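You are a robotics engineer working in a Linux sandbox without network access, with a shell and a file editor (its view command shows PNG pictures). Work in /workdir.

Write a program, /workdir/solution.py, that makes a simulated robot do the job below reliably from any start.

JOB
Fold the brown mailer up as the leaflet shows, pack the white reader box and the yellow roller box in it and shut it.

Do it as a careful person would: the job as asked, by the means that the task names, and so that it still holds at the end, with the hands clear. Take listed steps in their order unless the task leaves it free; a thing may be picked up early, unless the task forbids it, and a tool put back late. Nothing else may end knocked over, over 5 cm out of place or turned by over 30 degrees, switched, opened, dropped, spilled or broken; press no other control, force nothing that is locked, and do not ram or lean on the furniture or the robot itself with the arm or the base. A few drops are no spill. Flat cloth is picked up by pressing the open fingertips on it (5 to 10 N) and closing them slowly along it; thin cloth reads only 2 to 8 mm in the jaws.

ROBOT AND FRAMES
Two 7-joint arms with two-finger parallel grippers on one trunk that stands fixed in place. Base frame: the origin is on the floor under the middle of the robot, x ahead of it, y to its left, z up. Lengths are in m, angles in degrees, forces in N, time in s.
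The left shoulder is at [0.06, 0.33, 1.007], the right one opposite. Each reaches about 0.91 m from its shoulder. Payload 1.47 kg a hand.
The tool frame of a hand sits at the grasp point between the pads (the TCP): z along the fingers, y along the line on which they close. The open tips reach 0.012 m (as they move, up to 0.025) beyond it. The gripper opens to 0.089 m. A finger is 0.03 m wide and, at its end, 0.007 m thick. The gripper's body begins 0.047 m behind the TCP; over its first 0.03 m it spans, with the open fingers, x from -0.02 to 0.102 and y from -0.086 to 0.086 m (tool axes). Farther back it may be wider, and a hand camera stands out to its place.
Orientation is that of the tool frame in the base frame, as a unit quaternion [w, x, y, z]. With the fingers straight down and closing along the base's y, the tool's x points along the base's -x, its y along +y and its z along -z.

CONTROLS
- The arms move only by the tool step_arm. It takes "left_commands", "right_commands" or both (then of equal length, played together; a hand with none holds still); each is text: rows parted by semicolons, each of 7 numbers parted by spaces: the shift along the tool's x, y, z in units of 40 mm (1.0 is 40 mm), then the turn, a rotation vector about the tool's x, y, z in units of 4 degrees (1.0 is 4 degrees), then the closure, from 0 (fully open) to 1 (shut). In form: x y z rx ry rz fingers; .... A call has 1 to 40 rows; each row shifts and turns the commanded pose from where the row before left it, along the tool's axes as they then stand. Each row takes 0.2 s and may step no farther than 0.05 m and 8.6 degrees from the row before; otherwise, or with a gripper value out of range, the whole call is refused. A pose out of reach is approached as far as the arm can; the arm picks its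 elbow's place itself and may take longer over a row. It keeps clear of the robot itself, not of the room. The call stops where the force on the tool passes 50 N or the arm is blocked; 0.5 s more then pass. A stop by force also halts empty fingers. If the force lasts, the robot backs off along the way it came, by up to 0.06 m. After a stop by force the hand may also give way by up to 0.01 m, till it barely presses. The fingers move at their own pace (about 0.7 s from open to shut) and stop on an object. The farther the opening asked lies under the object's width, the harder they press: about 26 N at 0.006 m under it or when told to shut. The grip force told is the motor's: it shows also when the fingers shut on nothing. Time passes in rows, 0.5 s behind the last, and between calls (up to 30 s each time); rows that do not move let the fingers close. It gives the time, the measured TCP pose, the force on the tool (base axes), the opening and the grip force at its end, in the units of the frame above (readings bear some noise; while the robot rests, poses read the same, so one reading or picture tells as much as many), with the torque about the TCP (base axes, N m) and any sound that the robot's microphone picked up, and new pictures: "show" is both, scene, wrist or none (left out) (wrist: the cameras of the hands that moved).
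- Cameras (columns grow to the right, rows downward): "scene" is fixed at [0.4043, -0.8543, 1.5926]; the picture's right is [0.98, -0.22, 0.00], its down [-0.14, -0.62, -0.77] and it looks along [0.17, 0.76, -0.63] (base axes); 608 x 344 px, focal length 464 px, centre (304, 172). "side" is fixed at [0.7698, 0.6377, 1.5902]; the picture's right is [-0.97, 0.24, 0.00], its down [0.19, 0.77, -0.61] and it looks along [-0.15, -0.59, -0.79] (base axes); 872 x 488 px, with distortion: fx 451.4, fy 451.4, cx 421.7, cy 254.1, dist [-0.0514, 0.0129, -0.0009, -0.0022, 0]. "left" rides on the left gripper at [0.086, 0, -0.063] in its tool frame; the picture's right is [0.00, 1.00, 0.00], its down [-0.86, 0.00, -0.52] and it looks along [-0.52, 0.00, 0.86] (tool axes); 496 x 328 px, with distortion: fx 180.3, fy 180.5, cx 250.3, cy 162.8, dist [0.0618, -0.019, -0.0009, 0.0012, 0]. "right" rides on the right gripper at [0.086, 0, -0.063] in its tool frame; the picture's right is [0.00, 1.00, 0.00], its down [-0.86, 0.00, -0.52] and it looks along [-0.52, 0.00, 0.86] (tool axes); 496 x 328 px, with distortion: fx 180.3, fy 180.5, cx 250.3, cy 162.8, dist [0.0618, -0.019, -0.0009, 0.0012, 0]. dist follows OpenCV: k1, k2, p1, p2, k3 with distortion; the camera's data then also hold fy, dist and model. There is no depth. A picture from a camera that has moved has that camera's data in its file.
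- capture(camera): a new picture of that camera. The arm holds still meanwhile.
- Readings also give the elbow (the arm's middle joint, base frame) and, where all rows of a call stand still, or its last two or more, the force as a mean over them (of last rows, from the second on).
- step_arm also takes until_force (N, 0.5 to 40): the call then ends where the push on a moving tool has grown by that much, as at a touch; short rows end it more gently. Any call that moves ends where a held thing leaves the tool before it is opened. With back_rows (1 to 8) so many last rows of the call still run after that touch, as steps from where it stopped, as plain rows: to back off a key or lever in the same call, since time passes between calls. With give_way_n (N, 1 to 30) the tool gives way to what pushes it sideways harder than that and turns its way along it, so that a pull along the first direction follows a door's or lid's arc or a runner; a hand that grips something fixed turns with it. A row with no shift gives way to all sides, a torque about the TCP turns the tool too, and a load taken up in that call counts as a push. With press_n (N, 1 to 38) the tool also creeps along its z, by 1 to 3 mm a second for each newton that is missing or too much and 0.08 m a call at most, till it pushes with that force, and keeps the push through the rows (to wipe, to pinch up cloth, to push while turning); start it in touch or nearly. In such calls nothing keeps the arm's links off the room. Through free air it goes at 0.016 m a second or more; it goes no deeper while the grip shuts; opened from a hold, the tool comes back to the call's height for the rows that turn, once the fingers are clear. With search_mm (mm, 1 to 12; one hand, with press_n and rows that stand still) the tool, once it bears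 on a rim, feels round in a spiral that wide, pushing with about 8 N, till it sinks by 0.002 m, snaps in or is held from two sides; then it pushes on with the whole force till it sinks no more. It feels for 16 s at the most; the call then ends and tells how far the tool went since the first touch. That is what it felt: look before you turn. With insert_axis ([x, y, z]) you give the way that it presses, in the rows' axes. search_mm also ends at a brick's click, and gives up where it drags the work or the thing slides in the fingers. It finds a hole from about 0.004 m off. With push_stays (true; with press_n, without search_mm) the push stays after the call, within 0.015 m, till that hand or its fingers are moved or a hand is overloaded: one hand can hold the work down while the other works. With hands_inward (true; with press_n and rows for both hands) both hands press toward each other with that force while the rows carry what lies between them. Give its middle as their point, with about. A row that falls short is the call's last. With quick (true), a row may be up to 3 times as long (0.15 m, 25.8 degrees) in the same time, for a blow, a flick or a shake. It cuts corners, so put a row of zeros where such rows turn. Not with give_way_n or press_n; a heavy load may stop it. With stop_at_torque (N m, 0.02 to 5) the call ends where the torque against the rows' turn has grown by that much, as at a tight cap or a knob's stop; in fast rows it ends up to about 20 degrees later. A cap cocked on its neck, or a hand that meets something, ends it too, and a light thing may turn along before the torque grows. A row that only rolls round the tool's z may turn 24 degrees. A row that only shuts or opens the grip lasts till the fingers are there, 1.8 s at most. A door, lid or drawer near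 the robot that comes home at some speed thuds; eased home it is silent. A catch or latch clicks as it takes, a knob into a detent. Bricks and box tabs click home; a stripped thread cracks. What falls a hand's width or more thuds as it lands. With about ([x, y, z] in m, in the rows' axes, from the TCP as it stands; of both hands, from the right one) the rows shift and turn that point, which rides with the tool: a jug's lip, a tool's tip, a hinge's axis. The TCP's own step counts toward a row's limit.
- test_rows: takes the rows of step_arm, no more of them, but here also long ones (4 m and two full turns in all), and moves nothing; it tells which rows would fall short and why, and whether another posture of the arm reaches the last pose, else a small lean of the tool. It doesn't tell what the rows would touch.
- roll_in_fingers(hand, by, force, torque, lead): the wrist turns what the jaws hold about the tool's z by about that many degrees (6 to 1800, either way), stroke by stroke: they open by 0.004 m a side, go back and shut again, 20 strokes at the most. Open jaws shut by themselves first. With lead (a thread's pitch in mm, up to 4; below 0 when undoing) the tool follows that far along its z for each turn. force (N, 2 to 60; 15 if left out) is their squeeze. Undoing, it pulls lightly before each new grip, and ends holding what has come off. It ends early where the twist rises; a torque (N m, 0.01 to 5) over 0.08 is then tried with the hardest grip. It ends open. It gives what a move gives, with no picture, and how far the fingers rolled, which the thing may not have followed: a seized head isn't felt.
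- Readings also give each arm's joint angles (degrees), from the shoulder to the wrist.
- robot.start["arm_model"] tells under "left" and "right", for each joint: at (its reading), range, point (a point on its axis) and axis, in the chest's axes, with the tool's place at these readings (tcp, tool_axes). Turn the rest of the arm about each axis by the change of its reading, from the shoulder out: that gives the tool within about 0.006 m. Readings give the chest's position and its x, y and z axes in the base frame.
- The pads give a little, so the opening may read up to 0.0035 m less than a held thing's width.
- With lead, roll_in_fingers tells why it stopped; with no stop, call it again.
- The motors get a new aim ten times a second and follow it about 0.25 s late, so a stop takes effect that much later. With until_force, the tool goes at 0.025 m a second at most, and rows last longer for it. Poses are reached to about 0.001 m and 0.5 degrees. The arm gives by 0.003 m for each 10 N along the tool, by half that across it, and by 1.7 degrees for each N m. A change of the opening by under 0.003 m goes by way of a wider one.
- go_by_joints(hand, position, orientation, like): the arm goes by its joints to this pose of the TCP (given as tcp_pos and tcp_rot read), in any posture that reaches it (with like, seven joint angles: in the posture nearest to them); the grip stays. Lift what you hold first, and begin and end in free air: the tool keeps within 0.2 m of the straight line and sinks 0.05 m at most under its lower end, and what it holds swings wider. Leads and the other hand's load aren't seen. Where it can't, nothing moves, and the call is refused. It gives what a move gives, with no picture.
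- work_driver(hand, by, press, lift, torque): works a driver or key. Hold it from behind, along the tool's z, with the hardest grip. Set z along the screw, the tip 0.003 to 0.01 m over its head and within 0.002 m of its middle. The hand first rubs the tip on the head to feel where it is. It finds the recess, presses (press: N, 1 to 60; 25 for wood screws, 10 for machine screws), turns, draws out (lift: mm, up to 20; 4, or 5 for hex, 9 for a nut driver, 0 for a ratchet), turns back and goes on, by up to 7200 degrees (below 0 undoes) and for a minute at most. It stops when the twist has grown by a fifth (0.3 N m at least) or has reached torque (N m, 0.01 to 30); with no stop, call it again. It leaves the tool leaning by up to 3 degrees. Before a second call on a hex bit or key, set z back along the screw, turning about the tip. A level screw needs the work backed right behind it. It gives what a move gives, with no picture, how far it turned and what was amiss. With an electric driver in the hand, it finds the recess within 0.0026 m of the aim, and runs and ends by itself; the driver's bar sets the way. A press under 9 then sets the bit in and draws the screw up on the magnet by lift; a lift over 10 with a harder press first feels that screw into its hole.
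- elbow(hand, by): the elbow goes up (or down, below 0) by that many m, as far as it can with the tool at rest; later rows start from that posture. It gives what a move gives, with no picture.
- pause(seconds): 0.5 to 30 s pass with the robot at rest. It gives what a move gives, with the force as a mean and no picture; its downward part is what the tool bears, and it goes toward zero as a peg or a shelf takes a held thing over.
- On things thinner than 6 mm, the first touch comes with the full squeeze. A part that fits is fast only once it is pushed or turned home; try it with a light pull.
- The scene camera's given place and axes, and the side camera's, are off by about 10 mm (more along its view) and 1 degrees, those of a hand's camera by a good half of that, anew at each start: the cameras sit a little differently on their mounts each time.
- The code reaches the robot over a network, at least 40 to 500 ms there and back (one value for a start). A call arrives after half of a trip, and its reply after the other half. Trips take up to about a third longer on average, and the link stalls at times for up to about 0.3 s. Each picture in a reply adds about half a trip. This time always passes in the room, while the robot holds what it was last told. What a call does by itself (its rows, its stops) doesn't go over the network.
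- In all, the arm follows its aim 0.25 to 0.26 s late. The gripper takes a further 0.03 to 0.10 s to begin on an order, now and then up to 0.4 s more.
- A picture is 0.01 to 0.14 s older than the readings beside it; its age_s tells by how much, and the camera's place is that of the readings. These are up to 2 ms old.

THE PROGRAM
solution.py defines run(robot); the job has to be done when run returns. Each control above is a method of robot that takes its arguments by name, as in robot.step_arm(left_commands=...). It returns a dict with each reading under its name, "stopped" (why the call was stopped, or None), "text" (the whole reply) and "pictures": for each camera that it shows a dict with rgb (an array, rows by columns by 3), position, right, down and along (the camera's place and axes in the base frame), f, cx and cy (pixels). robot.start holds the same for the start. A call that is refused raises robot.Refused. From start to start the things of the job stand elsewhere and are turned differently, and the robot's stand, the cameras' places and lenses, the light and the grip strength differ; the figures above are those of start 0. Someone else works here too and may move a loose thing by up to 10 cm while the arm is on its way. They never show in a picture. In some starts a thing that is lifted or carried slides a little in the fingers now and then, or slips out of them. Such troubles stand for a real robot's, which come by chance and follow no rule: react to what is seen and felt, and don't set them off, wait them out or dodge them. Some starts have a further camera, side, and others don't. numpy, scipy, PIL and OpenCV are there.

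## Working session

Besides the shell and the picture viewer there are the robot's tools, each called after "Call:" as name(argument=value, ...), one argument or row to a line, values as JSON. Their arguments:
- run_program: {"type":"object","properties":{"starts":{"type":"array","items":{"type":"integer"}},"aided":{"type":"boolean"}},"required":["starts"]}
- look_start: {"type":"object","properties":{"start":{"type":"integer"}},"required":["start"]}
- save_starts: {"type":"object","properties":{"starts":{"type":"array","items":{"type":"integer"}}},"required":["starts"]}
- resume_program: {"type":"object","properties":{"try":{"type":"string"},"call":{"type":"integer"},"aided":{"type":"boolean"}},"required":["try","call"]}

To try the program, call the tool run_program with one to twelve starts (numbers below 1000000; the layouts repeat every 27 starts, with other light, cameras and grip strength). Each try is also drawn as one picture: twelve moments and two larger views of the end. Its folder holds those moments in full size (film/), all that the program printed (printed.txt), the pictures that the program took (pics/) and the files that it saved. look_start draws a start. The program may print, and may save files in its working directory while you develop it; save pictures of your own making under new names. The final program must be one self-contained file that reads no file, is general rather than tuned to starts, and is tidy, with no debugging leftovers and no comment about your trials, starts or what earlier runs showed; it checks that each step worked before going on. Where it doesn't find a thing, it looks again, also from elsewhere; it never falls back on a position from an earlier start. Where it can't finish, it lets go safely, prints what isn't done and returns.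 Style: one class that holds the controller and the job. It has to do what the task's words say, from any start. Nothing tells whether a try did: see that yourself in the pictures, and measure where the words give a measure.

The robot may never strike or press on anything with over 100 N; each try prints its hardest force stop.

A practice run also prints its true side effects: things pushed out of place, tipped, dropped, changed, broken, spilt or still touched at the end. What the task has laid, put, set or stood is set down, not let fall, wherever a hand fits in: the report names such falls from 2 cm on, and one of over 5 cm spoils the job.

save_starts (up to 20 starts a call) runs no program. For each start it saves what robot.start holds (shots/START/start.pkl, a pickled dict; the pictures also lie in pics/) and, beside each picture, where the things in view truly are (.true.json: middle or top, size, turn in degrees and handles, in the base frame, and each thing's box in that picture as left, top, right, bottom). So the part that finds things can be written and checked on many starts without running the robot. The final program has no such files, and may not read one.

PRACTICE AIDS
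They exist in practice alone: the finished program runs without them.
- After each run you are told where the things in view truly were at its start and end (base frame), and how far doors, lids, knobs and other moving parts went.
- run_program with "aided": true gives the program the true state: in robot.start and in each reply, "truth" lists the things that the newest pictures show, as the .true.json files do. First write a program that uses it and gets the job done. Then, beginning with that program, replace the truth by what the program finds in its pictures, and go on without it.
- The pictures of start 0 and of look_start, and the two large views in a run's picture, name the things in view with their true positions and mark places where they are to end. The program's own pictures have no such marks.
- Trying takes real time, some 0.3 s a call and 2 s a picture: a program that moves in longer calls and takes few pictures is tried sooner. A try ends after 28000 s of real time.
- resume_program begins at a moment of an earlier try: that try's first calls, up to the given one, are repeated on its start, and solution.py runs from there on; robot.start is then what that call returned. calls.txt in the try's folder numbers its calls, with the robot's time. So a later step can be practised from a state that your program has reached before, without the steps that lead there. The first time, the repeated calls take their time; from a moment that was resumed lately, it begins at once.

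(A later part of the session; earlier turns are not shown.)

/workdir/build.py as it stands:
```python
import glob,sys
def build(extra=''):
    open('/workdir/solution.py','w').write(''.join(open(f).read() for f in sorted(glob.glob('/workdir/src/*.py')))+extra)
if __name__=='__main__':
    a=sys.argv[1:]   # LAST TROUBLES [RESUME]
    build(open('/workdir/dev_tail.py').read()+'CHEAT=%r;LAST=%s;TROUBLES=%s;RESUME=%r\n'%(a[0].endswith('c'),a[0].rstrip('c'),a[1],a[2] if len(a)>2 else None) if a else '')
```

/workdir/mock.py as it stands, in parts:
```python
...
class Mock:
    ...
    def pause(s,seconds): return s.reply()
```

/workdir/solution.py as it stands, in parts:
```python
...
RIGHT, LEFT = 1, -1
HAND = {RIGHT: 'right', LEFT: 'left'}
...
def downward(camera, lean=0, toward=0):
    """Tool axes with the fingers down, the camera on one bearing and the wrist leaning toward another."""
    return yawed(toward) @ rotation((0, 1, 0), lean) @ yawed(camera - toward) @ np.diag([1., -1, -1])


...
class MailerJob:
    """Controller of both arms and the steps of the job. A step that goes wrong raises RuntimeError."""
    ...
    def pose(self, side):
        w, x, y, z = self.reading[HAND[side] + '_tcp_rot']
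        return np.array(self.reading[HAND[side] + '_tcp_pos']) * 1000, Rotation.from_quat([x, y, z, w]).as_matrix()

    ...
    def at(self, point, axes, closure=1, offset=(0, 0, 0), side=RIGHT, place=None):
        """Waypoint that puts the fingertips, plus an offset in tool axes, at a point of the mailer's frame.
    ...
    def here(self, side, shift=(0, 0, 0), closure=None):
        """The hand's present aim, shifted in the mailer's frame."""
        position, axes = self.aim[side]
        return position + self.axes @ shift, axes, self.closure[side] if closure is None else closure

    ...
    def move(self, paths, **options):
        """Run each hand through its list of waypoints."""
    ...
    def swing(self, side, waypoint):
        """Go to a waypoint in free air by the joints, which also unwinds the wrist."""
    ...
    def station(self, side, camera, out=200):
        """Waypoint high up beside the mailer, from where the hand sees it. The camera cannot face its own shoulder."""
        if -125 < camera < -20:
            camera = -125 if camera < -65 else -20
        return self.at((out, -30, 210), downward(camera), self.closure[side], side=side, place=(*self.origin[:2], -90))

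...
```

Call:
run_program(
  starts=[27,53,34,31,32,37],
  aided=true,
)

```text
start 27: the program ran to its end; ended at 462 s after 232 calls; force stops 0; side effects: spares front is still touched; spares right front ear is still touched; spares right back ear is still touched; picture: runs/061_start27/film.png
truly, at the start (base frame, m): brown mailer middle [0.553, 0.097, 0.742], turned -75.0 degrees; white reader box middle [0.653, -0.307, 0.749], turned 39.0 degrees; brown mailer inside top [0.557, 0.098, 0.743], turned -75.0 degrees; yellow roller box middle [0.806, 0.377, 0.749], turned -85.0 degrees; brown mailer left inner wall middle [0.503, 0.287, 0.742], turned to -0.0 degrees (shut 90.0, open 0.0); brown mailer left wall top middle [0.511, 0.255, 0.742], turned to -0.0 degrees (shut 90.0, open 0.0); red keypad box middle [0.518, 0.384, 0.749], turned -108.0 degrees; brown mailer left front ear middle [0.439, 0.192, 0.742], turned to -0.0 degrees (shut 90.0, open 0.0); brown mailer left outer wall middle [0.52, 0.222, 0.742], turned to 0.0 degrees (shut 90.0, open 0.0); green display box middle [0.471, -0.212, 0.749], turned -115.0 degrees; brown mailer right front ear middle [0.5, -0.04, 0.742], turned to -0.0 degrees (shut 90.0, open 0.0); brown mailer left back ear middle [0.605, 0.235, 0.742], turned to -0.0 degrees (shut 90.0, open 0.0); brown mailer front wall middle [0.469, 0.075, 0.742], turned to -0.0 degrees (shut 90.0, open 0.0); spare printer module middle [0.634, 0.415, 0.756], turned -105.0 degrees; brown mailer right wall top middle [0.594, -0.06, 0.742], turned to -0.0 degrees (shut 90.0, open 0.0); brown mailer right outer wall middle [0.586, -0.027, 0.742], turned to 0.0 degrees (shut 90.0, open 0.0)
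truly, at the end (base frame, m): brown mailer middle [0.469, 0.089, 0.741], turned -89.0 degrees; white reader box middle [0.653, -0.307, 0.749], turned 39.0 degrees; brown mailer inside top [0.473, 0.089, 0.743], turned -89.0 degrees; yellow roller box middle [0.806, 0.377, 0.749], turned -85.0 degrees; brown mailer right front ear middle [0.438, 0.001, 0.77], turned to 107.3 degrees (shut 90.0, open 0.0); brown mailer right back ear middle [0.512, 0.002, 0.776], turned to 107.7 degrees (shut 90.0, open 0.0); brown mailer front wall middle [0.413, 0.089, 0.772], turned to 91.7 degrees (shut 90.0, open 0.0); brown mailer right outer wall middle [0.47, -0.035, 0.758], turned to 32.2 degrees (shut 90.0, open 0.0); brown mailer left front ear middle [0.437, 0.185, 0.77], turned to 87.3 degrees (shut 90.0, open 0.0); brown mailer right wall top middle [0.47, -0.064, 0.776], turned to 0.9 degrees (shut 90.0, open 0.0); brown mailer left outer wall middle [0.468, 0.212, 0.76], turned to 36.1 degrees (shut 90.0, open 0.0); brown mailer right inner wall middle [0.47, -0.091, 0.795], turned to 1.0 degrees (shut 90.0, open 0.0); brown mailer back wall middle [0.535, 0.09, 0.771], turned to 72.4 degrees (shut 90.0, open 0.0); brown mailer left back ear middle [0.51, 0.191, 0.777], turned to 75.1 degrees (shut 90.0, open 0.0); brown mailer left wall top middle [0.467, 0.239, 0.78], turned to 1.1 degrees (shut 90.0, open 0.0); brown mailer right lid wing middle [0.561, -0.02, 0.853], turned to 0.1 degrees (shut 90.0, open 0.0)
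truly, parts that move: brown mailer left inner wall turns from 90 (shut) to 0 (open) degrees: -0 at the start, -0 to 7.2 on the way, 1.2 at the end; brown mailer left wall top turns from 90 (shut) to 0 (open) degrees: -0 at the start, -0.2 to 8.5 on the way, 1.1 at the end; brown mailer left front ear turns from 90 (shut) to 0 (open) degrees: -0 at the start, -14.6 to 148.6 on the way, 87.3 at the end; brown mailer left outer wall turns from 90 (shut) to 0 (open) degrees: 0 at the start, -0.2 to 90.9 on the way, 36.1 at the end; brown mailer right front ear turns from 90 (shut) to 0 (open) degrees: -0 at the start, -14.6 to 145.3 on the way, 107.3 at the end; brown mailer left back ear turns from 90 (shut) to 0 (open) degrees: -0 at the start, -4.5 to 148.5 on the way, 75.1 at the end; brown mailer front wall turns from 90 (shut) to 0 (open) degrees: -0 at the start, -1.7 to 142.9 on the way, 91.7 at the end; brown mailer right wall top turns from 90 (shut) to 0 (open) degrees: -0 at the start, -0 to 8.7 on the way, 0.9 at the end
Trying to stand the walls upright: the right ears do not come down
Trying to stand the walls upright: the right ears do not come down
Trying to stand the walls upright: the right ears do not come down
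quit at 462.0

start 53: the program ran to its end; ended at 666 s after 380 calls; force stops 0; side effects: none; picture: runs/061_start53/film.png
truly, at the start (base frame, m): brown mailer middle [0.578, 0.095, 0.741], turned -93.0 degrees; white reader box middle [0.742, -0.184, 0.749], turned 39.0 degrees; brown mailer inside top [0.582, 0.095, 0.743], turned -93.0 degrees; yellow roller box middle [0.778, 0.443, 0.749], turned 89.0 degrees
truly, at the end (base frame, m): brown mailer middle [0.507, 0.105, 0.741], turned -98.0 degrees; white reader box middle [0.504, 0.08, 0.752], turned -8.0 degrees; brown mailer inside top [0.511, 0.105, 0.743], turned -98.0 degrees; yellow roller box middle [0.516, 0.129, 0.752], turned -7.0 degrees; brown mailer right wall top middle [0.494, 0.011, 0.803], turned to 83.4 degrees (shut 90.0, open 0.0); brown mailer left wall top middle [0.521, 0.199, 0.803], turned to 82.6 degrees (shut 90.0, open 0.0); brown mailer right outer wall middle [0.493, 0.008, 0.772], turned to 89.6 degrees (shut 90.0, open 0.0); brown mailer right lid wing middle [0.495, 0.019, 0.778], turned to 89.0 degrees (shut 90.0, open 0.0); brown mailer right inner wall middle [0.494, 0.015, 0.773], turned to 95.9 degrees (shut 90.0, open 0.0); brown mailer left front ear middle [0.489, 0.204, 0.771], turned to 89.5 degrees (shut 90.0, open 0.0); brown mailer right back ear middle [0.524, 0.007, 0.77], turned to 89.5 degrees (shut 90.0, open 0.0); brown mailer right front ear middle [0.462, 0.016, 0.771], turned to 89.5 degrees (shut 90.0, open 0.0); brown mailer left outer wall middle [0.522, 0.203, 0.772], turned to 89.6 degrees (shut 90.0, open 0.0); brown mailer left lid wing middle [0.52, 0.192, 0.778], turned to 89.0 degrees (shut 90.0, open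 0.0); brown mailer left inner wall middle [0.521, 0.196, 0.773], turned to 96.7 degrees (shut 90.0, open 0.0); brown mailer left back ear middle [0.552, 0.195, 0.77], turned to 89.5 degrees (shut 90.0, open 0.0)
truly, parts that move: brown mailer right inner wall turns from 90 (shut) to 0 (open) degrees: 0 at the start, 0 to 109.6 on the way, 95.9 at the end; brown mailer right wall top turns from 90 (shut) to 0 (open) degrees: 0 at the start, 0 to 99 on the way, 83.4 at the end; brown mailer right front ear turns from 90 (shut) to 0 (open) degrees: -0 at the start, -13.2 to 146.9 on the way, 89.5 at the end; brown mailer right outer wall turns from 90 (shut) to 0 (open) degrees: -0 at the start, -0 to 91.1 on the way, 89.6 at the end; brown mailer right back ear turns from 90 (shut) to 0 (open) degrees: 0 at the start, -4.5 to 148.9 on the way, 89.5 at the end; brown mailer front wall turns from 90 (shut) to 0 (open) degrees: 0 at the start, -1.5 to 142.2 on the way, 89.1 at the end; brown mailer right lid wing turns from 90 (shut) to 0 (open) degrees: 0 at the start, -16.1 to 156.3 on the way, 89 at the end; brown mailer left front ear turns from 90 (shut) to 0 (open) degrees: -0 at the start, -13.2 to 145.9 on the way, 89.5 at the end
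Trying to stand the walls upright: the right ears do not come down
The mailer is folded, packed and shut.

start 34: the program ran to its end; ended at 675 s after 328 calls; force stops 0; side effects: none; picture: runs/061_start34/film.png
truly, at the start (base frame, m): brown mailer middle [0.493, -0.002, 0.741], turned -129.0 degrees; white reader box middle [0.644, -0.285, 0.749], turned 55.0 degrees; brown mailer inside top [0.496, -0.005, 0.743], turned -129.0 degrees; yellow roller box middle [0.726, 0.296, 0.749], turned 117.0 degrees; brown mailer right inner wall middle [0.369, -0.154, 0.741], turned to 0.0 degrees (shut 90.0, open 0.0); brown mailer right wall top middle [0.39, -0.128, 0.741], turned to 0.0 degrees (shut 90.0, open 0.0); brown mailer right back ear middle [0.483, -0.15, 0.741], turned to 0.0 degrees (shut 90.0, open 0.0); brown mailer right outer wall middle [0.411, -0.102, 0.741], turned to -0.0 degrees (shut 90.0, open 0.0); brown mailer right lid wing middle [0.557, -0.197, 0.741], turned to 0.0 degrees (shut 90.0, open 0.0); brown mailer right front ear middle [0.351, -0.041, 0.741], turned to -0.0 degrees (shut 90.0, open 0.0); green display box middle [0.488, -0.354, 0.749], turned -81.0 degrees; cover sheet middle [0.56, 0.57, 0.776], turned 0.0 degrees; brown mailer back wall middle [0.561, -0.058, 0.741], turned to -0.0 degrees (shut 90.0, open 0.0); brown mailer lid middle [0.627, -0.112, 0.741], turned to -0.0 degrees (shut 90.0, open 0.0); sheet rest middle [0.56, 0.57, 0.757], turned 0.0 degrees; blue battery middle [0.584, -0.369, 0.749], turned -113.0 degrees
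truly, at the end (base frame, m): brown mailer middle [0.479, -0.013, 0.741], turned -94.0 degrees; white reader box middle [0.479, -0.04, 0.752], turned -4.0 degrees; brown mailer inside top [0.483, -0.014, 0.743], turned -94.0 degrees; yellow roller box middle [0.484, 0.014, 0.752], turned 175.0 degrees; brown mailer right wall top middle [0.472, -0.108, 0.803], turned to 82.4 degrees (shut 90.0, open 0.0); brown mailer left wall top middle [0.486, 0.082, 0.803], turned to 82.0 degrees (shut 90.0, open 0.0); brown mailer right outer wall middle [0.472, -0.112, 0.772], turned to 89.6 degrees (shut 90.0, open 0.0); brown mailer right lid wing middle [0.473, -0.1, 0.778], turned to 89.0 degrees (shut 90.0, open 0.0); brown mailer right inner wall middle [0.472, -0.104, 0.773], turned to 96.9 degrees (shut 90.0, open 0.0); brown mailer right front ear middle [0.439, -0.106, 0.772], turned to 89.5 degrees (shut 90.0, open 0.0); brown mailer left front ear middle [0.454, 0.084, 0.772], turned to 89.5 degrees (shut 90.0, open 0.0); brown mailer left outer wall middle [0.487, 0.085, 0.772], turned to 89.6 degrees (shut 90.0, open 0.0); brown mailer left lid wing middle [0.486, 0.074, 0.778], turned to 89.0 degrees (shut 90.0, open 0.0); brown mailer right back ear middle [0.503, -0.11, 0.77], turned to 89.5 degrees (shut 90.0, open 0.0); brown mailer left inner wall middle [0.486, 0.078, 0.773], turned to 97.2 degrees (shut 90.0, open 0.0); red keypad box middle [0.397, 0.209, 0.749], turned -91.0 degrees
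truly, parts that move: brown mailer right inner wall turns from 90 (shut) to 0 (open) degrees: 0 at the start, 0 to 109.3 on the way, 96.9 at the end; brown mailer right wall top turns from 90 (shut) to 0 (open) degrees: 0 at the start, 0 to 99 on the way, 82.4 at the end; brown mailer right back ear turns from 90 (shut) to 0 (open) degrees: 0 at the start, -4.9 to 146.7 on the way, 89.5 at the end; brown mailer right outer wall turns from 90 (shut) to 0 (open) degrees: -0 at the start, -0 to 91 on the way, 89.6 at the end; brown mailer right lid wing turns from 90 (shut) to 0 (open) degrees: 0 at the start, -16.4 to 155.5 on the way, 89 at the end; brown mailer right front ear turns from 90 (shut) to 0 (open) degrees: -0 at the start, -13.8 to 147.9 on the way, 89.5 at the end; brown mailer back wall turns from 90 (shut) to 0 (open) degrees: -0 at the start, -0.1 to 139.7 on the way, 91.3 at the end; brown mailer lid turns from 90 (shut) to 0 (open) degrees: -0 at the start, -5.2 to 91.2 on the way, 91.1 at the end
The mailer is folded, packed and shut.

start 31: the program ran to its end; ended at 642 s after 329 calls; force stops 0; side effects: none; picture: runs/061_start31/film.png
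truly, at the start (base frame, m): brown mailer middle [0.514, 0.111, 0.741], turned -93.0 degrees; white reader box middle [0.703, -0.194, 0.749], turned 62.0 degrees; brown mailer inside top [0.518, 0.11, 0.743], turned -93.0 degrees; yellow roller box middle [0.736, 0.317, 0.749], turned 137.0 degrees; brown mailer left inner wall middle [0.524, 0.307, 0.741], turned to 0.0 degrees (shut 90.0, open 0.0); brown mailer right inner wall middle [0.504, -0.085, 0.741], turned to 0.0 degrees (shut 90.0, open 0.0); brown mailer left wall top middle [0.522, 0.273, 0.741], turned to 0.0 degrees (shut 90.0, open 0.0); red keypad box middle [0.503, 0.412, 0.749], turned -91.0 degrees; green display box middle [0.405, -0.256, 0.749], turned -71.0 degrees; brown mailer left front ear middle [0.435, 0.235, 0.741], turned to -0.0 degrees (shut 90.0, open 0.0); brown mailer left outer wall middle [0.521, 0.24, 0.741], turned to -0.0 degrees (shut 90.0, open 0.0); brown mailer right wall top middle [0.505, -0.052, 0.741], turned to 0.0 degrees (shut 90.0, open 0.0); spare printer module middle [0.597, 0.385, 0.756], turned -112.0 degrees; blue battery middle [0.538, -0.269, 0.749], turned -64.0 degrees; brown mailer right front ear middle [0.422, -0.005, 0.741], turned to -0.0 degrees (shut 90.0, open 0.0); brown mailer right outer wall middle [0.507, -0.018, 0.741], turned to -0.0 degrees (shut 90.0, open 0.0)
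truly, at the end (base frame, m): brown mailer middle [0.491, 0.084, 0.741], turned -94.0 degrees; white reader box middle [0.49, 0.055, 0.752], turned -4.0 degrees; yellow roller box middle [0.494, 0.11, 0.752], turned 176.0 degrees; brown mailer right wall top middle [0.484, -0.011, 0.803], turned to 82.2 degrees (shut 90.0, open 0.0); brown mailer left wall top middle [0.499, 0.179, 0.803], turned to 82.2 degrees (shut 90.0, open 0.0); brown mailer right outer wall middle [0.484, -0.015, 0.772], turned to 89.6 degrees (shut 90.0, open 0.0); brown mailer right inner wall middle [0.485, -0.007, 0.773], turned to 97.0 degrees (shut 90.0, open 0.0); brown mailer left front ear middle [0.467, 0.181, 0.771], turned to 89.5 degrees (shut 90.0, open 0.0); brown mailer left outer wall middle [0.499, 0.182, 0.772], turned to 89.6 degrees (shut 90.0, open 0.0); brown mailer left lid wing middle [0.499, 0.171, 0.778], turned to 89.0 degrees (shut 90.0, open 0.0); brown mailer right back ear middle [0.515, -0.014, 0.77], turned to 89.5 degrees (shut 90.0, open 0.0); brown mailer left inner wall middle [0.498, 0.175, 0.773], turned to 97.1 degrees (shut 90.0, open 0.0); brown mailer left back ear middle [0.529, 0.176, 0.77], turned to 89.5 degrees (shut 90.0, open 0.0); red keypad box middle [0.503, 0.412, 0.749], turned -91.0 degrees; brown mailer lid middle [0.492, 0.084, 0.8], turned to 91.1 degrees (shut 90.0, open 0.0); green display box middle [0.405, -0.256, 0.749], turned -71.0 degrees
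truly, parts that move: brown mailer left inner wall turns from 90 (shut) to 0 (open) degrees: 0 at the start, 0 to 108.9 on the way, 97.1 at the end; brown mailer right inner wall turns from 90 (shut) to 0 (open) degrees: 0 at the start, 0 to 109.2 on the way, 97 at the end; brown mailer left wall top turns from 90 (shut) to 0 (open) degrees: 0 at the start, -0.2 to 99.2 on the way, 82.2 at the end; brown mailer left front ear turns from 90 (shut) to 0 (open) degrees: -0 at the start, -14.6 to 147.5 on the way, 89.5 at the end; brown mailer left outer wall turns from 90 (shut) to 0 (open) degrees: -0 at the start, -0 to 90.6 on the way, 89.6 at the end; brown mailer right wall top turns from 90 (shut) to 0 (open) degrees: 0 at the start, 0 to 99.1 on the way, 82.2 at the end; brown mailer right front ear turns from 90 (shut) to 0 (open) degrees: -0 at the start, -14.6 to 145.9 on the way, 89.5 at the end; brown mailer right outer wall turns from 90 (shut) to 0 (open) degrees: -0 at the start, -0 to 90.5 on the way, 89.6 at the end
The mailer is folded, packed and shut.

start 32: the program ran to its end; ended at 318 s after 193 calls; force stops 0; side effects: none; picture: runs/061_start32/film.png
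truly, at the start (base frame, m): brown mailer middle [0.505, 0.07, 0.742], turned 132.0 degrees; white reader box middle [0.675, -0.211, 0.749], turned -83.0 degrees; brown mailer inside top [0.502, 0.068, 0.743], turned 132.0 degrees; yellow roller box middle [0.659, 0.252, 0.749], turned 127.0 degrees; brown mailer right inner wall middle [0.374, 0.217, 0.742], turned to -0.0 degrees (shut 90.0, open 0.0); red keypad box middle [0.399, 0.324, 0.749], turned -106.0 degrees; brown mailer right wall top middle [0.396, 0.192, 0.742], turned to -0.0 degrees (shut 90.0, open 0.0); brown mailer right outer wall middle [0.419, 0.167, 0.742], turned to -0.0 degrees (shut 90.0, open 0.0); brown mailer right front ear middle [0.489, 0.217, 0.742], turned to -0.0 degrees (shut 90.0, open 0.0); brown mailer right back ear middle [0.361, 0.103, 0.742], turned to -0.0 degrees (shut 90.0, open 0.0); spare printer module middle [0.552, 0.366, 0.756], turned -102.0 degrees; brown mailer front wall middle [0.569, 0.128, 0.742], turned to -0.0 degrees (shut 90.0, open 0.0); brown mailer right lid wing middle [0.303, 0.037, 0.742], turned to -0.0 degrees (shut 90.0, open 0.0); brown mailer back wall middle [0.439, 0.012, 0.742], turned to -0.0 degrees (shut 90.0, open 0.0); blue battery middle [0.485, -0.307, 0.749], turned -76.0 degrees; brown mailer lid middle [0.376, -0.044, 0.742], turned to 0.0 degrees (shut 90.0, open 0.0)
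truly, at the end (base frame, m): brown mailer middle [0.483, 0.13, 0.742], turned 180.0 degrees; white reader box middle [0.675, -0.211, 0.749], turned -83.0 degrees; brown mailer inside top [0.483, 0.126, 0.743], turned 180.0 degrees; yellow roller box middle [0.634, 0.341, 0.749], turned 135.0 degrees; brown mailer left back ear middle [0.603, 0.045, 0.742], turned to 0.0 degrees (shut 90.0, open 0.0); brown mailer left lid wing middle [0.593, -0.043, 0.742], turned to 0.0 degrees (shut 90.0, open 0.0); brown mailer right back ear middle [0.363, 0.045, 0.742], turned to 0.0 degrees (shut 90.0, open 0.0); brown mailer right lid wing middle [0.374, -0.043, 0.742], turned to -0.0 degrees (shut 90.0, open 0.0); brown mailer left wall top middle [0.646, 0.13, 0.742], turned to 0.0 degrees (shut 90.0, open 0.0); brown mailer left outer wall middle [0.612, 0.13, 0.742], turned to 0.0 degrees (shut 90.0, open 0.0); brown mailer right wall top middle [0.32, 0.13, 0.742], turned to -0.0 degrees (shut 90.0, open 0.0); brown mailer right outer wall middle [0.354, 0.13, 0.742], turned to 0.0 degrees (shut 90.0, open 0.0); brown mailer left inner wall middle [0.679, 0.13, 0.742], turned to 0.0 degrees (shut 90.0, open 0.0); brown mailer right inner wall middle [0.287, 0.13, 0.742], turned to -0.0 degrees (shut 90.0, open 0.0); brown mailer lid middle [0.483, -0.042, 0.742], turned to 0.0 degrees (shut 90.0, open 0.0); brown mailer back wall middle [0.483, 0.043, 0.741], turned to 0.0 degrees (shut 90.0, open 0.0)
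truly, parts that move: brown mailer right inner wall turns from 90 (shut) to 0 (open) degrees: -0 at the start, -0 to -0 on the way, -0 at the end; brown mailer right wall top turns from 90 (shut) to 0 (open) degrees: -0 at the start, -0 to -0 on the way, -0 at the end; brown mailer right outer wall turns from 90 (shut) to 0 (open) degrees: -0 at the start, -0 to -0 on the way, 0 at the end; brown mailer right front ear turns from 90 (shut) to 0 (open) degrees: -0 at the start, -0 to -0 on the way, 0 at the end; brown mailer right back ear turns from 90 (shut) to 0 (open) degrees: -0 at the start, -0 to -0 on the way, 0 at the end; brown mailer front wall turns from 90 (shut) to 0 (open) degrees: -0 at the start, -0 to -0 on the way, -0 at the end; brown mailer right lid wing turns from 90 (shut) to 0 (open) degrees: -0 at the start, -0 to -0 on the way, -0 at the end; brown mailer back wall turns from 90 (shut) to 0 (open) degrees: -0 at the start, -0 to -0 on the way, 0 at the end
Trying to place the blank: the blank does not follow the fingers
Trying to place the blank: the right arm found no way: it found no way there; nothing moved
Trying to place the blank: the blank does not follow the fingers
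quit at 317.8

start 37: the program ran to its end; ended at 690 s after 316 calls; force stops 0; side effects: none; picture: runs/061_start37/film.png
truly, at the start (base frame, m): brown mailer middle [0.458, 0.056, 0.741], turned -94.0 degrees; white reader box middle [0.737, -0.111, 0.749], turned 122.0 degrees; brown mailer inside top [0.462, 0.056, 0.743], turned -94.0 degrees; yellow roller box middle [0.664, 0.29, 0.749], turned 0.0 degrees; brown mailer right back ear middle [0.536, -0.069, 0.741], turned to 0.0 degrees (shut 90.0, open 0.0); brown mailer right lid wing middle [0.624, -0.064, 0.741], turned to 0.0 degrees (shut 90.0, open 0.0); brown mailer right wall top middle [0.448, -0.106, 0.741], turned to 0.0 degrees (shut 90.0, open 0.0); brown mailer right outer wall middle [0.45, -0.073, 0.741], turned to -0.0 degrees (shut 90.0, open 0.0); brown mailer right inner wall middle [0.446, -0.14, 0.741], turned to 0.0 degrees (shut 90.0, open 0.0); blue battery middle [0.647, -0.195, 0.749], turned -126.0 degrees; brown mailer back wall middle [0.545, 0.051, 0.741], turned to -0.0 degrees (shut 90.0, open 0.0); brown mailer lid middle [0.63, 0.046, 0.741], turned to -0.0 degrees (shut 90.0, open 0.0); green display box middle [0.462, -0.271, 0.749], turned -105.0 degrees; brown mailer right front ear middle [0.365, -0.058, 0.741], turned to -0.0 degrees (shut 90.0, open 0.0); brown mailer tuck flap middle [0.712, 0.041, 0.741], turned to -0.0 degrees (shut 90.0, open 0.0); brown mailer front wall middle [0.372, 0.062, 0.741], turned to 0.0 degrees (shut 90.0, open 0.0)
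truly, at the end (base frame, m): brown mailer middle [0.458, 0.054, 0.741], turned -96.0 degrees; white reader box middle [0.457, 0.024, 0.752], turned 174.0 degrees; brown mailer inside top [0.462, 0.054, 0.743], turned -96.0 degrees; brown mailer right wall top middle [0.448, -0.04, 0.803], turned to 82.4 degrees (shut 90.0, open 0.0); brown mailer left wall top middle [0.467, 0.149, 0.803], turned to 82.2 degrees (shut 90.0, open 0.0); brown mailer right outer wall middle [0.448, -0.044, 0.772], turned to 89.6 degrees (shut 90.0, open 0.0); brown mailer right lid wing middle [0.449, -0.033, 0.778], turned to 89.0 degrees (shut 90.0, open 0.0); brown mailer right inner wall middle [0.448, -0.037, 0.773], turned to 96.8 degrees (shut 90.0, open 0.0); brown mailer right front ear middle [0.416, -0.037, 0.771], turned to 89.5 degrees (shut 90.0, open 0.0); brown mailer left front ear middle [0.436, 0.152, 0.771], turned to 89.5 degrees (shut 90.0, open 0.0); brown mailer left outer wall middle [0.468, 0.152, 0.772], turned to 89.6 degrees (shut 90.0, open 0.0); brown mailer left lid wing middle [0.467, 0.141, 0.778], turned to 89.0 degrees (shut 90.0, open 0.0); brown mailer right back ear middle [0.479, -0.043, 0.77], turned to 89.5 degrees (shut 90.0, open 0.0); brown mailer left inner wall middle [0.467, 0.145, 0.773], turned to 97.1 degrees (shut 90.0, open 0.0); brown mailer left back ear middle [0.498, 0.146, 0.77], turned to 89.5 degrees (shut 90.0, open 0.0); green display box middle [0.462, -0.271, 0.749], turned -105.0 degrees
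truly, parts that move: brown mailer right back ear turns from 90 (shut) to 0 (open) degrees: 0 at the start, -4.4 to 146.5 on the way, 89.5 at the end; brown mailer right lid wing turns from 90 (shut) to 0 (open) degrees: 0 at the start, -8.2 to 154.6 on the way, 89 at the end; brown mailer right wall top turns from 90 (shut) to 0 (open) degrees: 0 at the start, 0 to 99.1 on the way, 82.4 at the end; brown mailer right outer wall turns from 90 (shut) to 0 (open) degrees: -0 at the start, -0 to 91.2 on the way, 89.6 at the end; brown mailer right inner wall turns from 90 (shut) to 0 (open) degrees: 0 at the start, 0 to 109.8 on the way, 96.8 at the end; brown mailer back wall turns from 90 (shut) to 0 (open) degrees: -0 at the start, -0.1 to 139.4 on the way, 91.2 at the end; brown mailer lid turns from 90 (shut) to 0 (open) degrees: -0 at the start, -4.8 to 91.2 on the way, 91.1 at the end; brown mailer right front ear turns from 90 (shut) to 0 (open) degrees: -0 at the start, -11.1 to 147.7 on the way, 89.5 at the end
The mailer is folded, packed and shut.
```

```bash
cd /workdir; cat full.py; for s in 27 53 34; do echo "--- $s"; grep -n "STAGE 8\|STAGE 9\|TROUBLE" runs/061_start$s/log.txt; done
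```

```text
"""full.py RUN t0 t1 names : all lines with chosen angles"""
import re,sys
d,t0,t1=sys.argv[1],float(sys.argv[2]),float(sys.argv[3]); names=sys.argv[4].replace(',','|'); t=0
for l in open('runs/'+d+'/log.txt'):
    m=re.match(r'\s*([\d.]+) (\S+) R \[(.*?)\] (\d+) F\[(.*?)\] L \[(.*?)\] (\d+) F\[(.*?)\]',l)
    f=lambda s:','.join('%.0f'%float(x) for x in s.split())
    if m:
        t=float(m[1])
        if t0<t<t1: print('%.0f'%t,m[2][:8]+m[2][-5:],'R',f(m[3]),'o'+m[4],'F'+f(m[5]),'L',f(m[6]),'o'+m[7],'F'+f(m[8]),*re.findall(r'\b(?:%s)-?\d+'%names,l))
    elif t0<t<t1: print(re.sub(r'\s+',' ',l)[:140])
--- 27
146:== STAGE 8 stand the walls upright 322.9
161:== TROUBLE RuntimeError('the right ears do not come down')
185:== TROUBLE RuntimeError('the right ears do not come down')
211:== TROUBLE RuntimeError('the right ears do not come down')
--- 53
137:== STAGE 8 stand the walls upright 260.8
151:== TROUBLE RuntimeError('the right ears do not come down')
211:== STAGE 9 roll in the right wall 393.0
--- 34
135:== STAGE 8 stand the walls upright 298.7
165:== STAGE 9 roll in the right wall 354.1
```

```bash
cd /workdir && python full.py 061_start27 335 365 fw,bw,rfe,rbe,lfe,lbe; echo; python full.py 061_start53 270 340 fw,bw,rfe,rbe; echo; python full.py 061_start34 310 335 fw,bw,rfe,rbe
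```

```text
337 straddle:1113 R 92,6,34 o8 F0,-0,-1 L -52,-57,19 o3 F1,2,9 lfe86 fw90 rbe91 rfe91 lbe75 bw61
338 straddle:1116 R 92,6,34 o8 F-0,-1,0 L -52,-57,19 o3 F1,1,10 rfe91 rbe91 lfe86 fw90 lbe75 bw61
339 straddle:1116 R 92,6,32 o8 F1,0,0 L -52,-57,19 o3 F-1,0,10 rfe91 rbe91 lfe86 fw90 lbe75 bw61
340 straddle:1116 R 92,6,33 o8 F-0,1,-0 L -52,-57,19 o3 F1,2,8 rfe91 rbe91 lfe86 fw90 lbe75 bw61
341 pinch_ea:1122 R 92,6,33 o3 F2,0,-0 L -53,-57,19 o3 F1,-0,10 rfe93 rbe93 lfe86 fw90 lbe75 bw61
345 drag_ear:1129 R 83,7,30 o5 F-2,-4,38 L -53,-56,18 o3 F1,4,10 rfe104 rbe104 lfe88 fw92 bw64 lbe75
348 drag_ear:1133 R 83,6,30 o5 F-3,-4,38 L -53,-56,18 o3 F1,3,9 rfe104 rbe104 lfe88 fw92 bw64 lbe75
350 drag_ear:1133 R 83,6,29 o5 F-3,-5,38 L -52,-56,18 o3 F2,4,9 rfe104 rbe104 lfe88 fw92 bw65 lbe75
353 drag_ear:1133 R 83,6,29 o5 F-2,-4,38 L -52,-56,18 o3 F2,3,9 rfe104 rbe104 lfe88 fw92 bw65 lbe75
== TROUBLE RuntimeError('the right ears do not come down') 
355 release:e:882 R 90,4,16 o33 F0,1,0 L -53,-57,18 o3 F0,-2,12 rfe85 rbe79 lfe86 fw90 lbe75 bw65
357 release:e:887 R 86,-9,112 o33 F0,-1,1 L -53,-57,18 o3 F-0,-3,13 lfe86 fw90 rfe85 lbe75 rbe77
359 release:e:889 R 199,-31,211 o33 F-0,-0,0 L -53,-57,18 o3 F-0,-3,13 lfe86 fw90 lbe75 bw63 rfe85 rbe77
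361 release:e:882 R 199,-31,211 o33 F-0,0,1 L -53,-57,18 o31 F-1,0,1 lfe77 fw75 lbe75 bw63 rfe75 rbe77
362 release:e:887 R 199,-31,211 o33 F-0,0,1 L -55,-55,103 o31 F-1,-1,-0 lfe77 fw73 lbe75 bw64 rfe75
364 release:e:889 R 199,-31,210 o33 F-0,0,-1 L -201,-29,210 o31 F0,-1,0 rfe75 lfe77 lbe75 rbe77

272 straddle:1113 R 91,7,35 o8 F2,0,-0 L -50,-56,18 o3 F0,0,10 fw90 rbe92 rfe92 bw61
272 straddle:1116 R 91,7,34 o8 F0,-0,0 L -50,-56,18 o3 F-0,-1,11 rfe92 rbe92 fw91 bw61
273 straddle:1116 R 91,6,34 o8 F1,-0,1 L -50,-56,18 o3 F-2,-1,10 rfe92 rbe92 fw91 bw61
274 pinch_ea:1122 R 92,6,34 o3 F2,-0,-1 L -50,-56,18 o3 F0,0,10 rfe94 rbe94 fw90 bw61
278 drag_ear:1129 R 84,7,31 o4 F-2,-3,38 L -50,-56,18 o3 F-0,4,10 rfe103 rbe103 fw92 bw63
280 drag_ear:1133 R 84,6,28 o4 F-2,-3,37 L -49,-56,18 o3 F-1,3,11 rfe104 rbe104 fw92 bw66
283 drag_ear:1133 R 93,2,11 o4 F5,-8,26 L -49,-56,18 o3 F-1,4,10 rfe94 rbe93 fw92 bw84
286 drag_ear:1133 R 92,2,5 o4 F10,-10,37 L -49,-56,17 o3 F-2,4,9 rfe94 rbe94 fw92 bw90
== TROUBLE RuntimeError('the right ears do not come down') 
288 release:e:882 R 89,3,4 o32 F-1,-2,11 L -50,-56,17 o3 F1,-1,10 rfe90 rbe87 fw91 bw69
290 release:e:887 R 97,-11,81 o32 F-0,-1,0 L -50,-57,17 o3 F1,-0,10 fw90 rfe84 rbe75 bw66
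291 release:e:889 R 199,-17,210 o32 F-1,-1,-0 L -50,-57,17 o3 F0,-2,12 fw90 bw66 rfe85 rbe75
293 release:e:882 R 199,-16,210 o32 F-1,-0,-0 L -50,-57,14 o31 F1,-0,-0 fw74 bw66 rfe74 rbe75
294 release:e:887 R 199,-16,210 o32 F-1,0,-1 L -49,-57,101 o31 F0,1,0 fw72 bw64 rfe74
296 release:e:889 R 200,-16,210 o32 F0,-1,0 L -198,-48,210 o31 F-0,-0,0 rfe74 rbe75
297 raise_su:1196 R 202,-14,210 o32 F0,-1,-0 L -198,-48,210 o31 F1,-0,-0 rfe74 rbe75
302 raise_su:1196 R 202,-14,210 o32 F-0,0,-1 L -197,-45,210 o31 F-0,0,0 rfe74 rbe75
 LOOK raise_sunken_flaps:1197 q0.97 err [-0.1 -0.2] -0.3 at 513 105 -94.3 tilt 0 rfe76/74 *row32/31 lfe76/74 *low26/25 
303 raise_si:1092 R 202,-15,210 o32 F-1,-0,0 L -197,-45,210 o31 F-0,0,1 rfe74 rbe75
307 hold_frol:905 R 202,-15,210 o32 F1,0,-0 L -197,-45,210 o31 F0,0,0 rfe74 rbe75
 LOOK hold_front_wall:906 q0.92 err [ 0.3 -0.4] -0.3 at 513 105 -94.3 tilt 0 rfe76/74 llw3/1 
311 hold_frol:908 R 50,-62,20 o3 F1,-1,2 L -198,-45,210 o31 F-0,-0,0 rfe74 rbe75 fw75 bw63
313 raise_si:1094 R 50,-62,20 o3 F2,-3,6 L -248,-11,99 o0 F-0,-0,-0 fw75 rfe74 rbe75 bw62
 LOOK raise_side:1095 q0.92 err [ 0.7 -0.3] -0.3 at 512 104 -94.3 tilt 0 rfe76/74 
315 raise_si:1096 R 53,-61,27 o3 F-1,-1,4 L -249,-9,100 o0 F-0,0,-0 fw75 rfe74 rbe75 bw62
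316 raise_si:1097 R 53,-61,27 o3 F-0,-1,4 L -218,-10,19 o0 F-0,-0,1 fw75 rfe74 rbe75 bw62
320 raise_si:1099 R 49,-62,20 o3 F1,-1,5 L -201,-10,62 o0 F0,-1,-0 fw75 rfe74 rbe75
322 raise_si:1101 R 49,-62,20 o3 F0,-2,3 L -102,-11,106 o0 F-1,0,-0 fw75 rfe74 rbe75
325 raise_si:1101 R 49,-62,20 o3 F-0,0,1 L -248,-13,151 o0 F1,1,-0 fw75 rfe74 rbe75 bw61
 LOOK raise_side:1105 q0.95 err [-0. -0.3] -0.2 at 511 105 -94.2 tilt 0 rfe76/74 *low43/42 
327 release:e:882 R 49,-61,20 o31 F-0,1,1 L -248,-11,150 o0 F1,1,1 fw72 rfe74 rbe75 bw61
328 release:e:887 R 49,-82,101 o31 F-0,0,1 L -248,-11,150 o0 F-1,0,-0 fw72 rfe74 rbe75 bw61
330 release:e:889 R 201,-16,210 o31 F-0,0,1 L -248,-11,150 o0 F0,0,0 rfe74 rbe75
336 square_w:1156 R 201,-15,209 o31 F0,0,0 L -248,-11,150 o0 F-0,-0,-0 rfe74 rbe75
337 hold_frol:905 R 201,-15,209 o31 F0,-1,1 L -197,-45,209 o0 F-1,0,0 rfe74 rbe75

313 straddle:1113 R 92,6,35 o8 F1,-0,1 L -50,-57,20 o3 F2,0,8 fw91 rbe90 rfe90 bw61
314 straddle:1116 R 92,6,34 o8 F0,0,0 L -50,-57,20 o3 F2,0,9 rfe90 rbe90 fw91 bw61
315 pinch_ea:1122 R 92,6,34 o3 F0,1,1 L -50,-57,20 o3 F0,-0,11 rfe92 rbe92 fw91 bw61
319 drag_ear:1129 R 92,4,23 o3 F4,-5,30 L -50,-56,20 o3 F2,4,12 rfe93 rbe93 fw92 bw72
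321 drag_ear:1133 R 92,3,6 o4 F5,-10,36 L -50,-56,20 o3 F1,3,10 rfe93 rbe93 fw92 bw91
323 ease_ear:1139 R 92,2,6 o3 F2,-3,7 L -50,-56,20 o3 F-1,-0,10 rfe92 rbe92 fw92 bw90
324 ease_ear:1140 R 93,3,6 o3 F-1,1,3 L -50,-56,20 o3 F1,0,12 rfe91 rbe91 fw91 bw90
325 ease_ear:1140 R 94,2,6 o3 F-1,0,1 L -50,-57,20 o3 F-1,-1,10 rfe91 rbe90 fw91 bw90
326 ease_ear:1140 R 94,2,8 o3 F-3,-0,-0 L -50,-57,20 o3 F-1,-2,8 rfe90 rbe90 fw91 bw90
327 release:e:882 R 94,3,10 o3 F1,0,-0 L -50,-57,18 o31 F-0,0,0 rfe90 rbe90 fw91 bw90
329 release:e:887 R 94,3,10 o3 F0,-1,0 L -52,-55,106 o31 F-0,-0,-1 rfe90 rbe90 fw91 bw90
331 release:e:889 R 94,2,10 o3 F1,-1,-0 L -202,-35,211 o31 F-0,-0,0 rfe90 rbe90 fw91 bw90
```

```bash
cd /workdir && python build.py && cp solution.py /tmp/clean.py && cat >> solution.py <<'EOF'

import pickle
def run(robot):
    j = MailerJob(robot); D = []
    for side, pts in ((RIGHT, [(470, 75), (553, 150), (600, -60), (450, -60), (690, 120)]), (LEFT, [(470, 75), (553, 20), (510, 250), (650, 130)])):
        j.swing(side, j.station(side, 0))
        for k, p in enumerate(pts):
            cam, lean = [(-90, 9), (0, 15), (90, 5), (-90, 0), (90, 18)][k]
            def W(d): return j.at((0, 0, 0) + np.array(d, float), downward(cam, lean, cam), 1, side=side, place=(*p, -90))
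            try:
                j.swing(side, W((0, 0, 150)))
                for d in ((0, 0, 30), (0, 0, 10), (0, 0, 0), (0, 0, -5), (0, 0, -9), (4, 0, -9), (0, -5, -9), (-4, 0, -9), (0, 3, -9), (0, 0, 0), (0, 0, 30)):
                    j.move({side: [W(d)] * 2}); r = robot.pause(seconds=0.5); j.reading = r
                    D.append((side, j.aim[side], j.pose(side), r[HAND[side] + '_force'], r[HAND[side] + '_moment'], r[HAND[side] + '_joint angles']))
                j.move({side: [W((0, 0, 150))]})
            except RuntimeError as e: print(side, p, e); j.move({side: [j.here(side, (0, 0, 100))]})
        j.swing(side, j.station(side, 0, 350))
    pickle.dump((D, robot.start['arm_model'], robot.start['chest position']), open('cal.pkl', 'wb'))
EOF
```

```text
(no output)
```

Call:
run_program(
  starts=[0],
  aided=true,
)

```text
start 0: the program ran to its end; ended at 260 s after 198 calls; force stops 0; side effects: none; picture: runs/062_start0/film.png
truly, at the start (base frame, m): brown mailer middle [0.553, 0.097, 0.742], turned -75.0 degrees; white reader box middle [0.653, -0.307, 0.749], turned 39.0 degrees; brown mailer inside top [0.557, 0.098, 0.743], turned -75.0 degrees; yellow roller box middle [0.806, 0.377, 0.749], turned -85.0 degrees; brown mailer left inner wall middle [0.503, 0.287, 0.742], turned to -0.0 degrees (shut 90.0, open 0.0); brown mailer left wall top middle [0.511, 0.255, 0.742], turned to -0.0 degrees (shut 90.0, open 0.0); brown mailer left outer wall middle [0.52, 0.222, 0.742], turned to 0.0 degrees (shut 90.0, open 0.0); brown mailer left front ear middle [0.439, 0.192, 0.742], turned to -0.0 degrees (shut 90.0, open 0.0); red keypad box middle [0.518, 0.384, 0.749], turned -108.0 degrees; brown mailer left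 back ear middle [0.605, 0.235, 0.742], turned to -0.0 degrees (shut 90.0, open 0.0); brown mailer front wall middle [0.469, 0.075, 0.742], turned to -0.0 degrees (shut 90.0, open 0.0); spare printer module middle [0.634, 0.415, 0.756], turned -105.0 degrees; brown mailer left lid wing middle [0.692, 0.247, 0.742], turned to -0.0 degrees (shut 90.0, open 0.0); brown mailer back wall middle [0.637, 0.12, 0.742], turned to 0.0 degrees (shut 90.0, open 0.0); brown mailer lid middle [0.72, 0.141, 0.742], turned to -0.0 degrees (shut 90.0, open 0.0); brown mailer right front ear middle [0.5, -0.04, 0.742], turned to -0.0 degrees (shut 90.0, open 0.0)
truly, at the end (base frame, m): brown mailer middle [0.554, 0.097, 0.742], turned -75.0 degrees; white reader box middle [0.653, -0.307, 0.749], turned 39.0 degrees; brown mailer inside top [0.558, 0.098, 0.743], turned -75.0 degrees; yellow roller box middle [0.806, 0.377, 0.749], turned -85.0 degrees; red keypad box middle [0.518, 0.384, 0.749], turned -108.0 degrees; brown mailer left inner wall middle [0.505, 0.287, 0.742], turned to -0.0 degrees (shut 90.0, open 0.0); brown mailer left wall top middle [0.513, 0.255, 0.742], turned to 1.3 degrees (shut 90.0, open 0.0); green display box middle [0.471, -0.212, 0.749], turned -115.0 degrees; brown mailer left front ear middle [0.441, 0.191, 0.742], turned to 0.0 degrees (shut 90.0, open 0.0); brown mailer left outer wall middle [0.522, 0.222, 0.742], turned to 0.0 degrees (shut 90.0, open 0.0); spare printer module middle [0.634, 0.415, 0.756], turned -105.0 degrees; brown mailer left back ear middle [0.607, 0.235, 0.742], turned to 0.1 degrees (shut 90.0, open 0.0); brown mailer front wall middle [0.471, 0.075, 0.742], turned to 0.1 degrees (shut 90.0, open 0.0); brown mailer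 left lid wing middle [0.694, 0.247, 0.742], turned to 0.1 degrees (shut 90.0, open 0.0); blue battery middle [0.655, -0.137, 0.749], turned -87.0 degrees; brown mailer right inner wall middle [0.604, -0.093, 0.742], turned to 0.5 degrees (shut 90.0, open 0.0)
truly, parts that move: brown mailer left inner wall turns from 90 (shut) to 0 (open) degrees: -0 at the start, -0 to -0 on the way, -0 at the end; brown mailer left wall top turns from 90 (shut) to 0 (open) degrees: -0 at the start, -0 to 1.5 on the way, 1.3 at the end; brown mailer left outer wall turns from 90 (shut) to 0 (open) degrees: 0 at the start, -0.1 to 0.1 on the way, 0 at the end; brown mailer left front ear turns from 90 (shut) to 0 (open) degrees: -0 at the start, -0 to -0 on the way, 0 at the end; brown mailer left back ear turns from 90 (shut) to 0 (open) degrees: -0 at the start, -0 to 0.1 on the way, 0.1 at the end; brown mailer front wall turns from 90 (shut) to 0 (open) degrees: -0 at the start, -0 to 0.1 on the way, 0.1 at the end; brown mailer left lid wing turns from 90 (shut) to 0 (open) degrees: -0 at the start, -0 to 0.1 on the way, 0.1 at the end; brown mailer back wall turns from 90 (shut) to 0 (open) degrees: 0 at the start, 0 to 0 on the way, -0 at the end
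1 (690, 120) the right arm found no way: it found no way there; nothing moved
```

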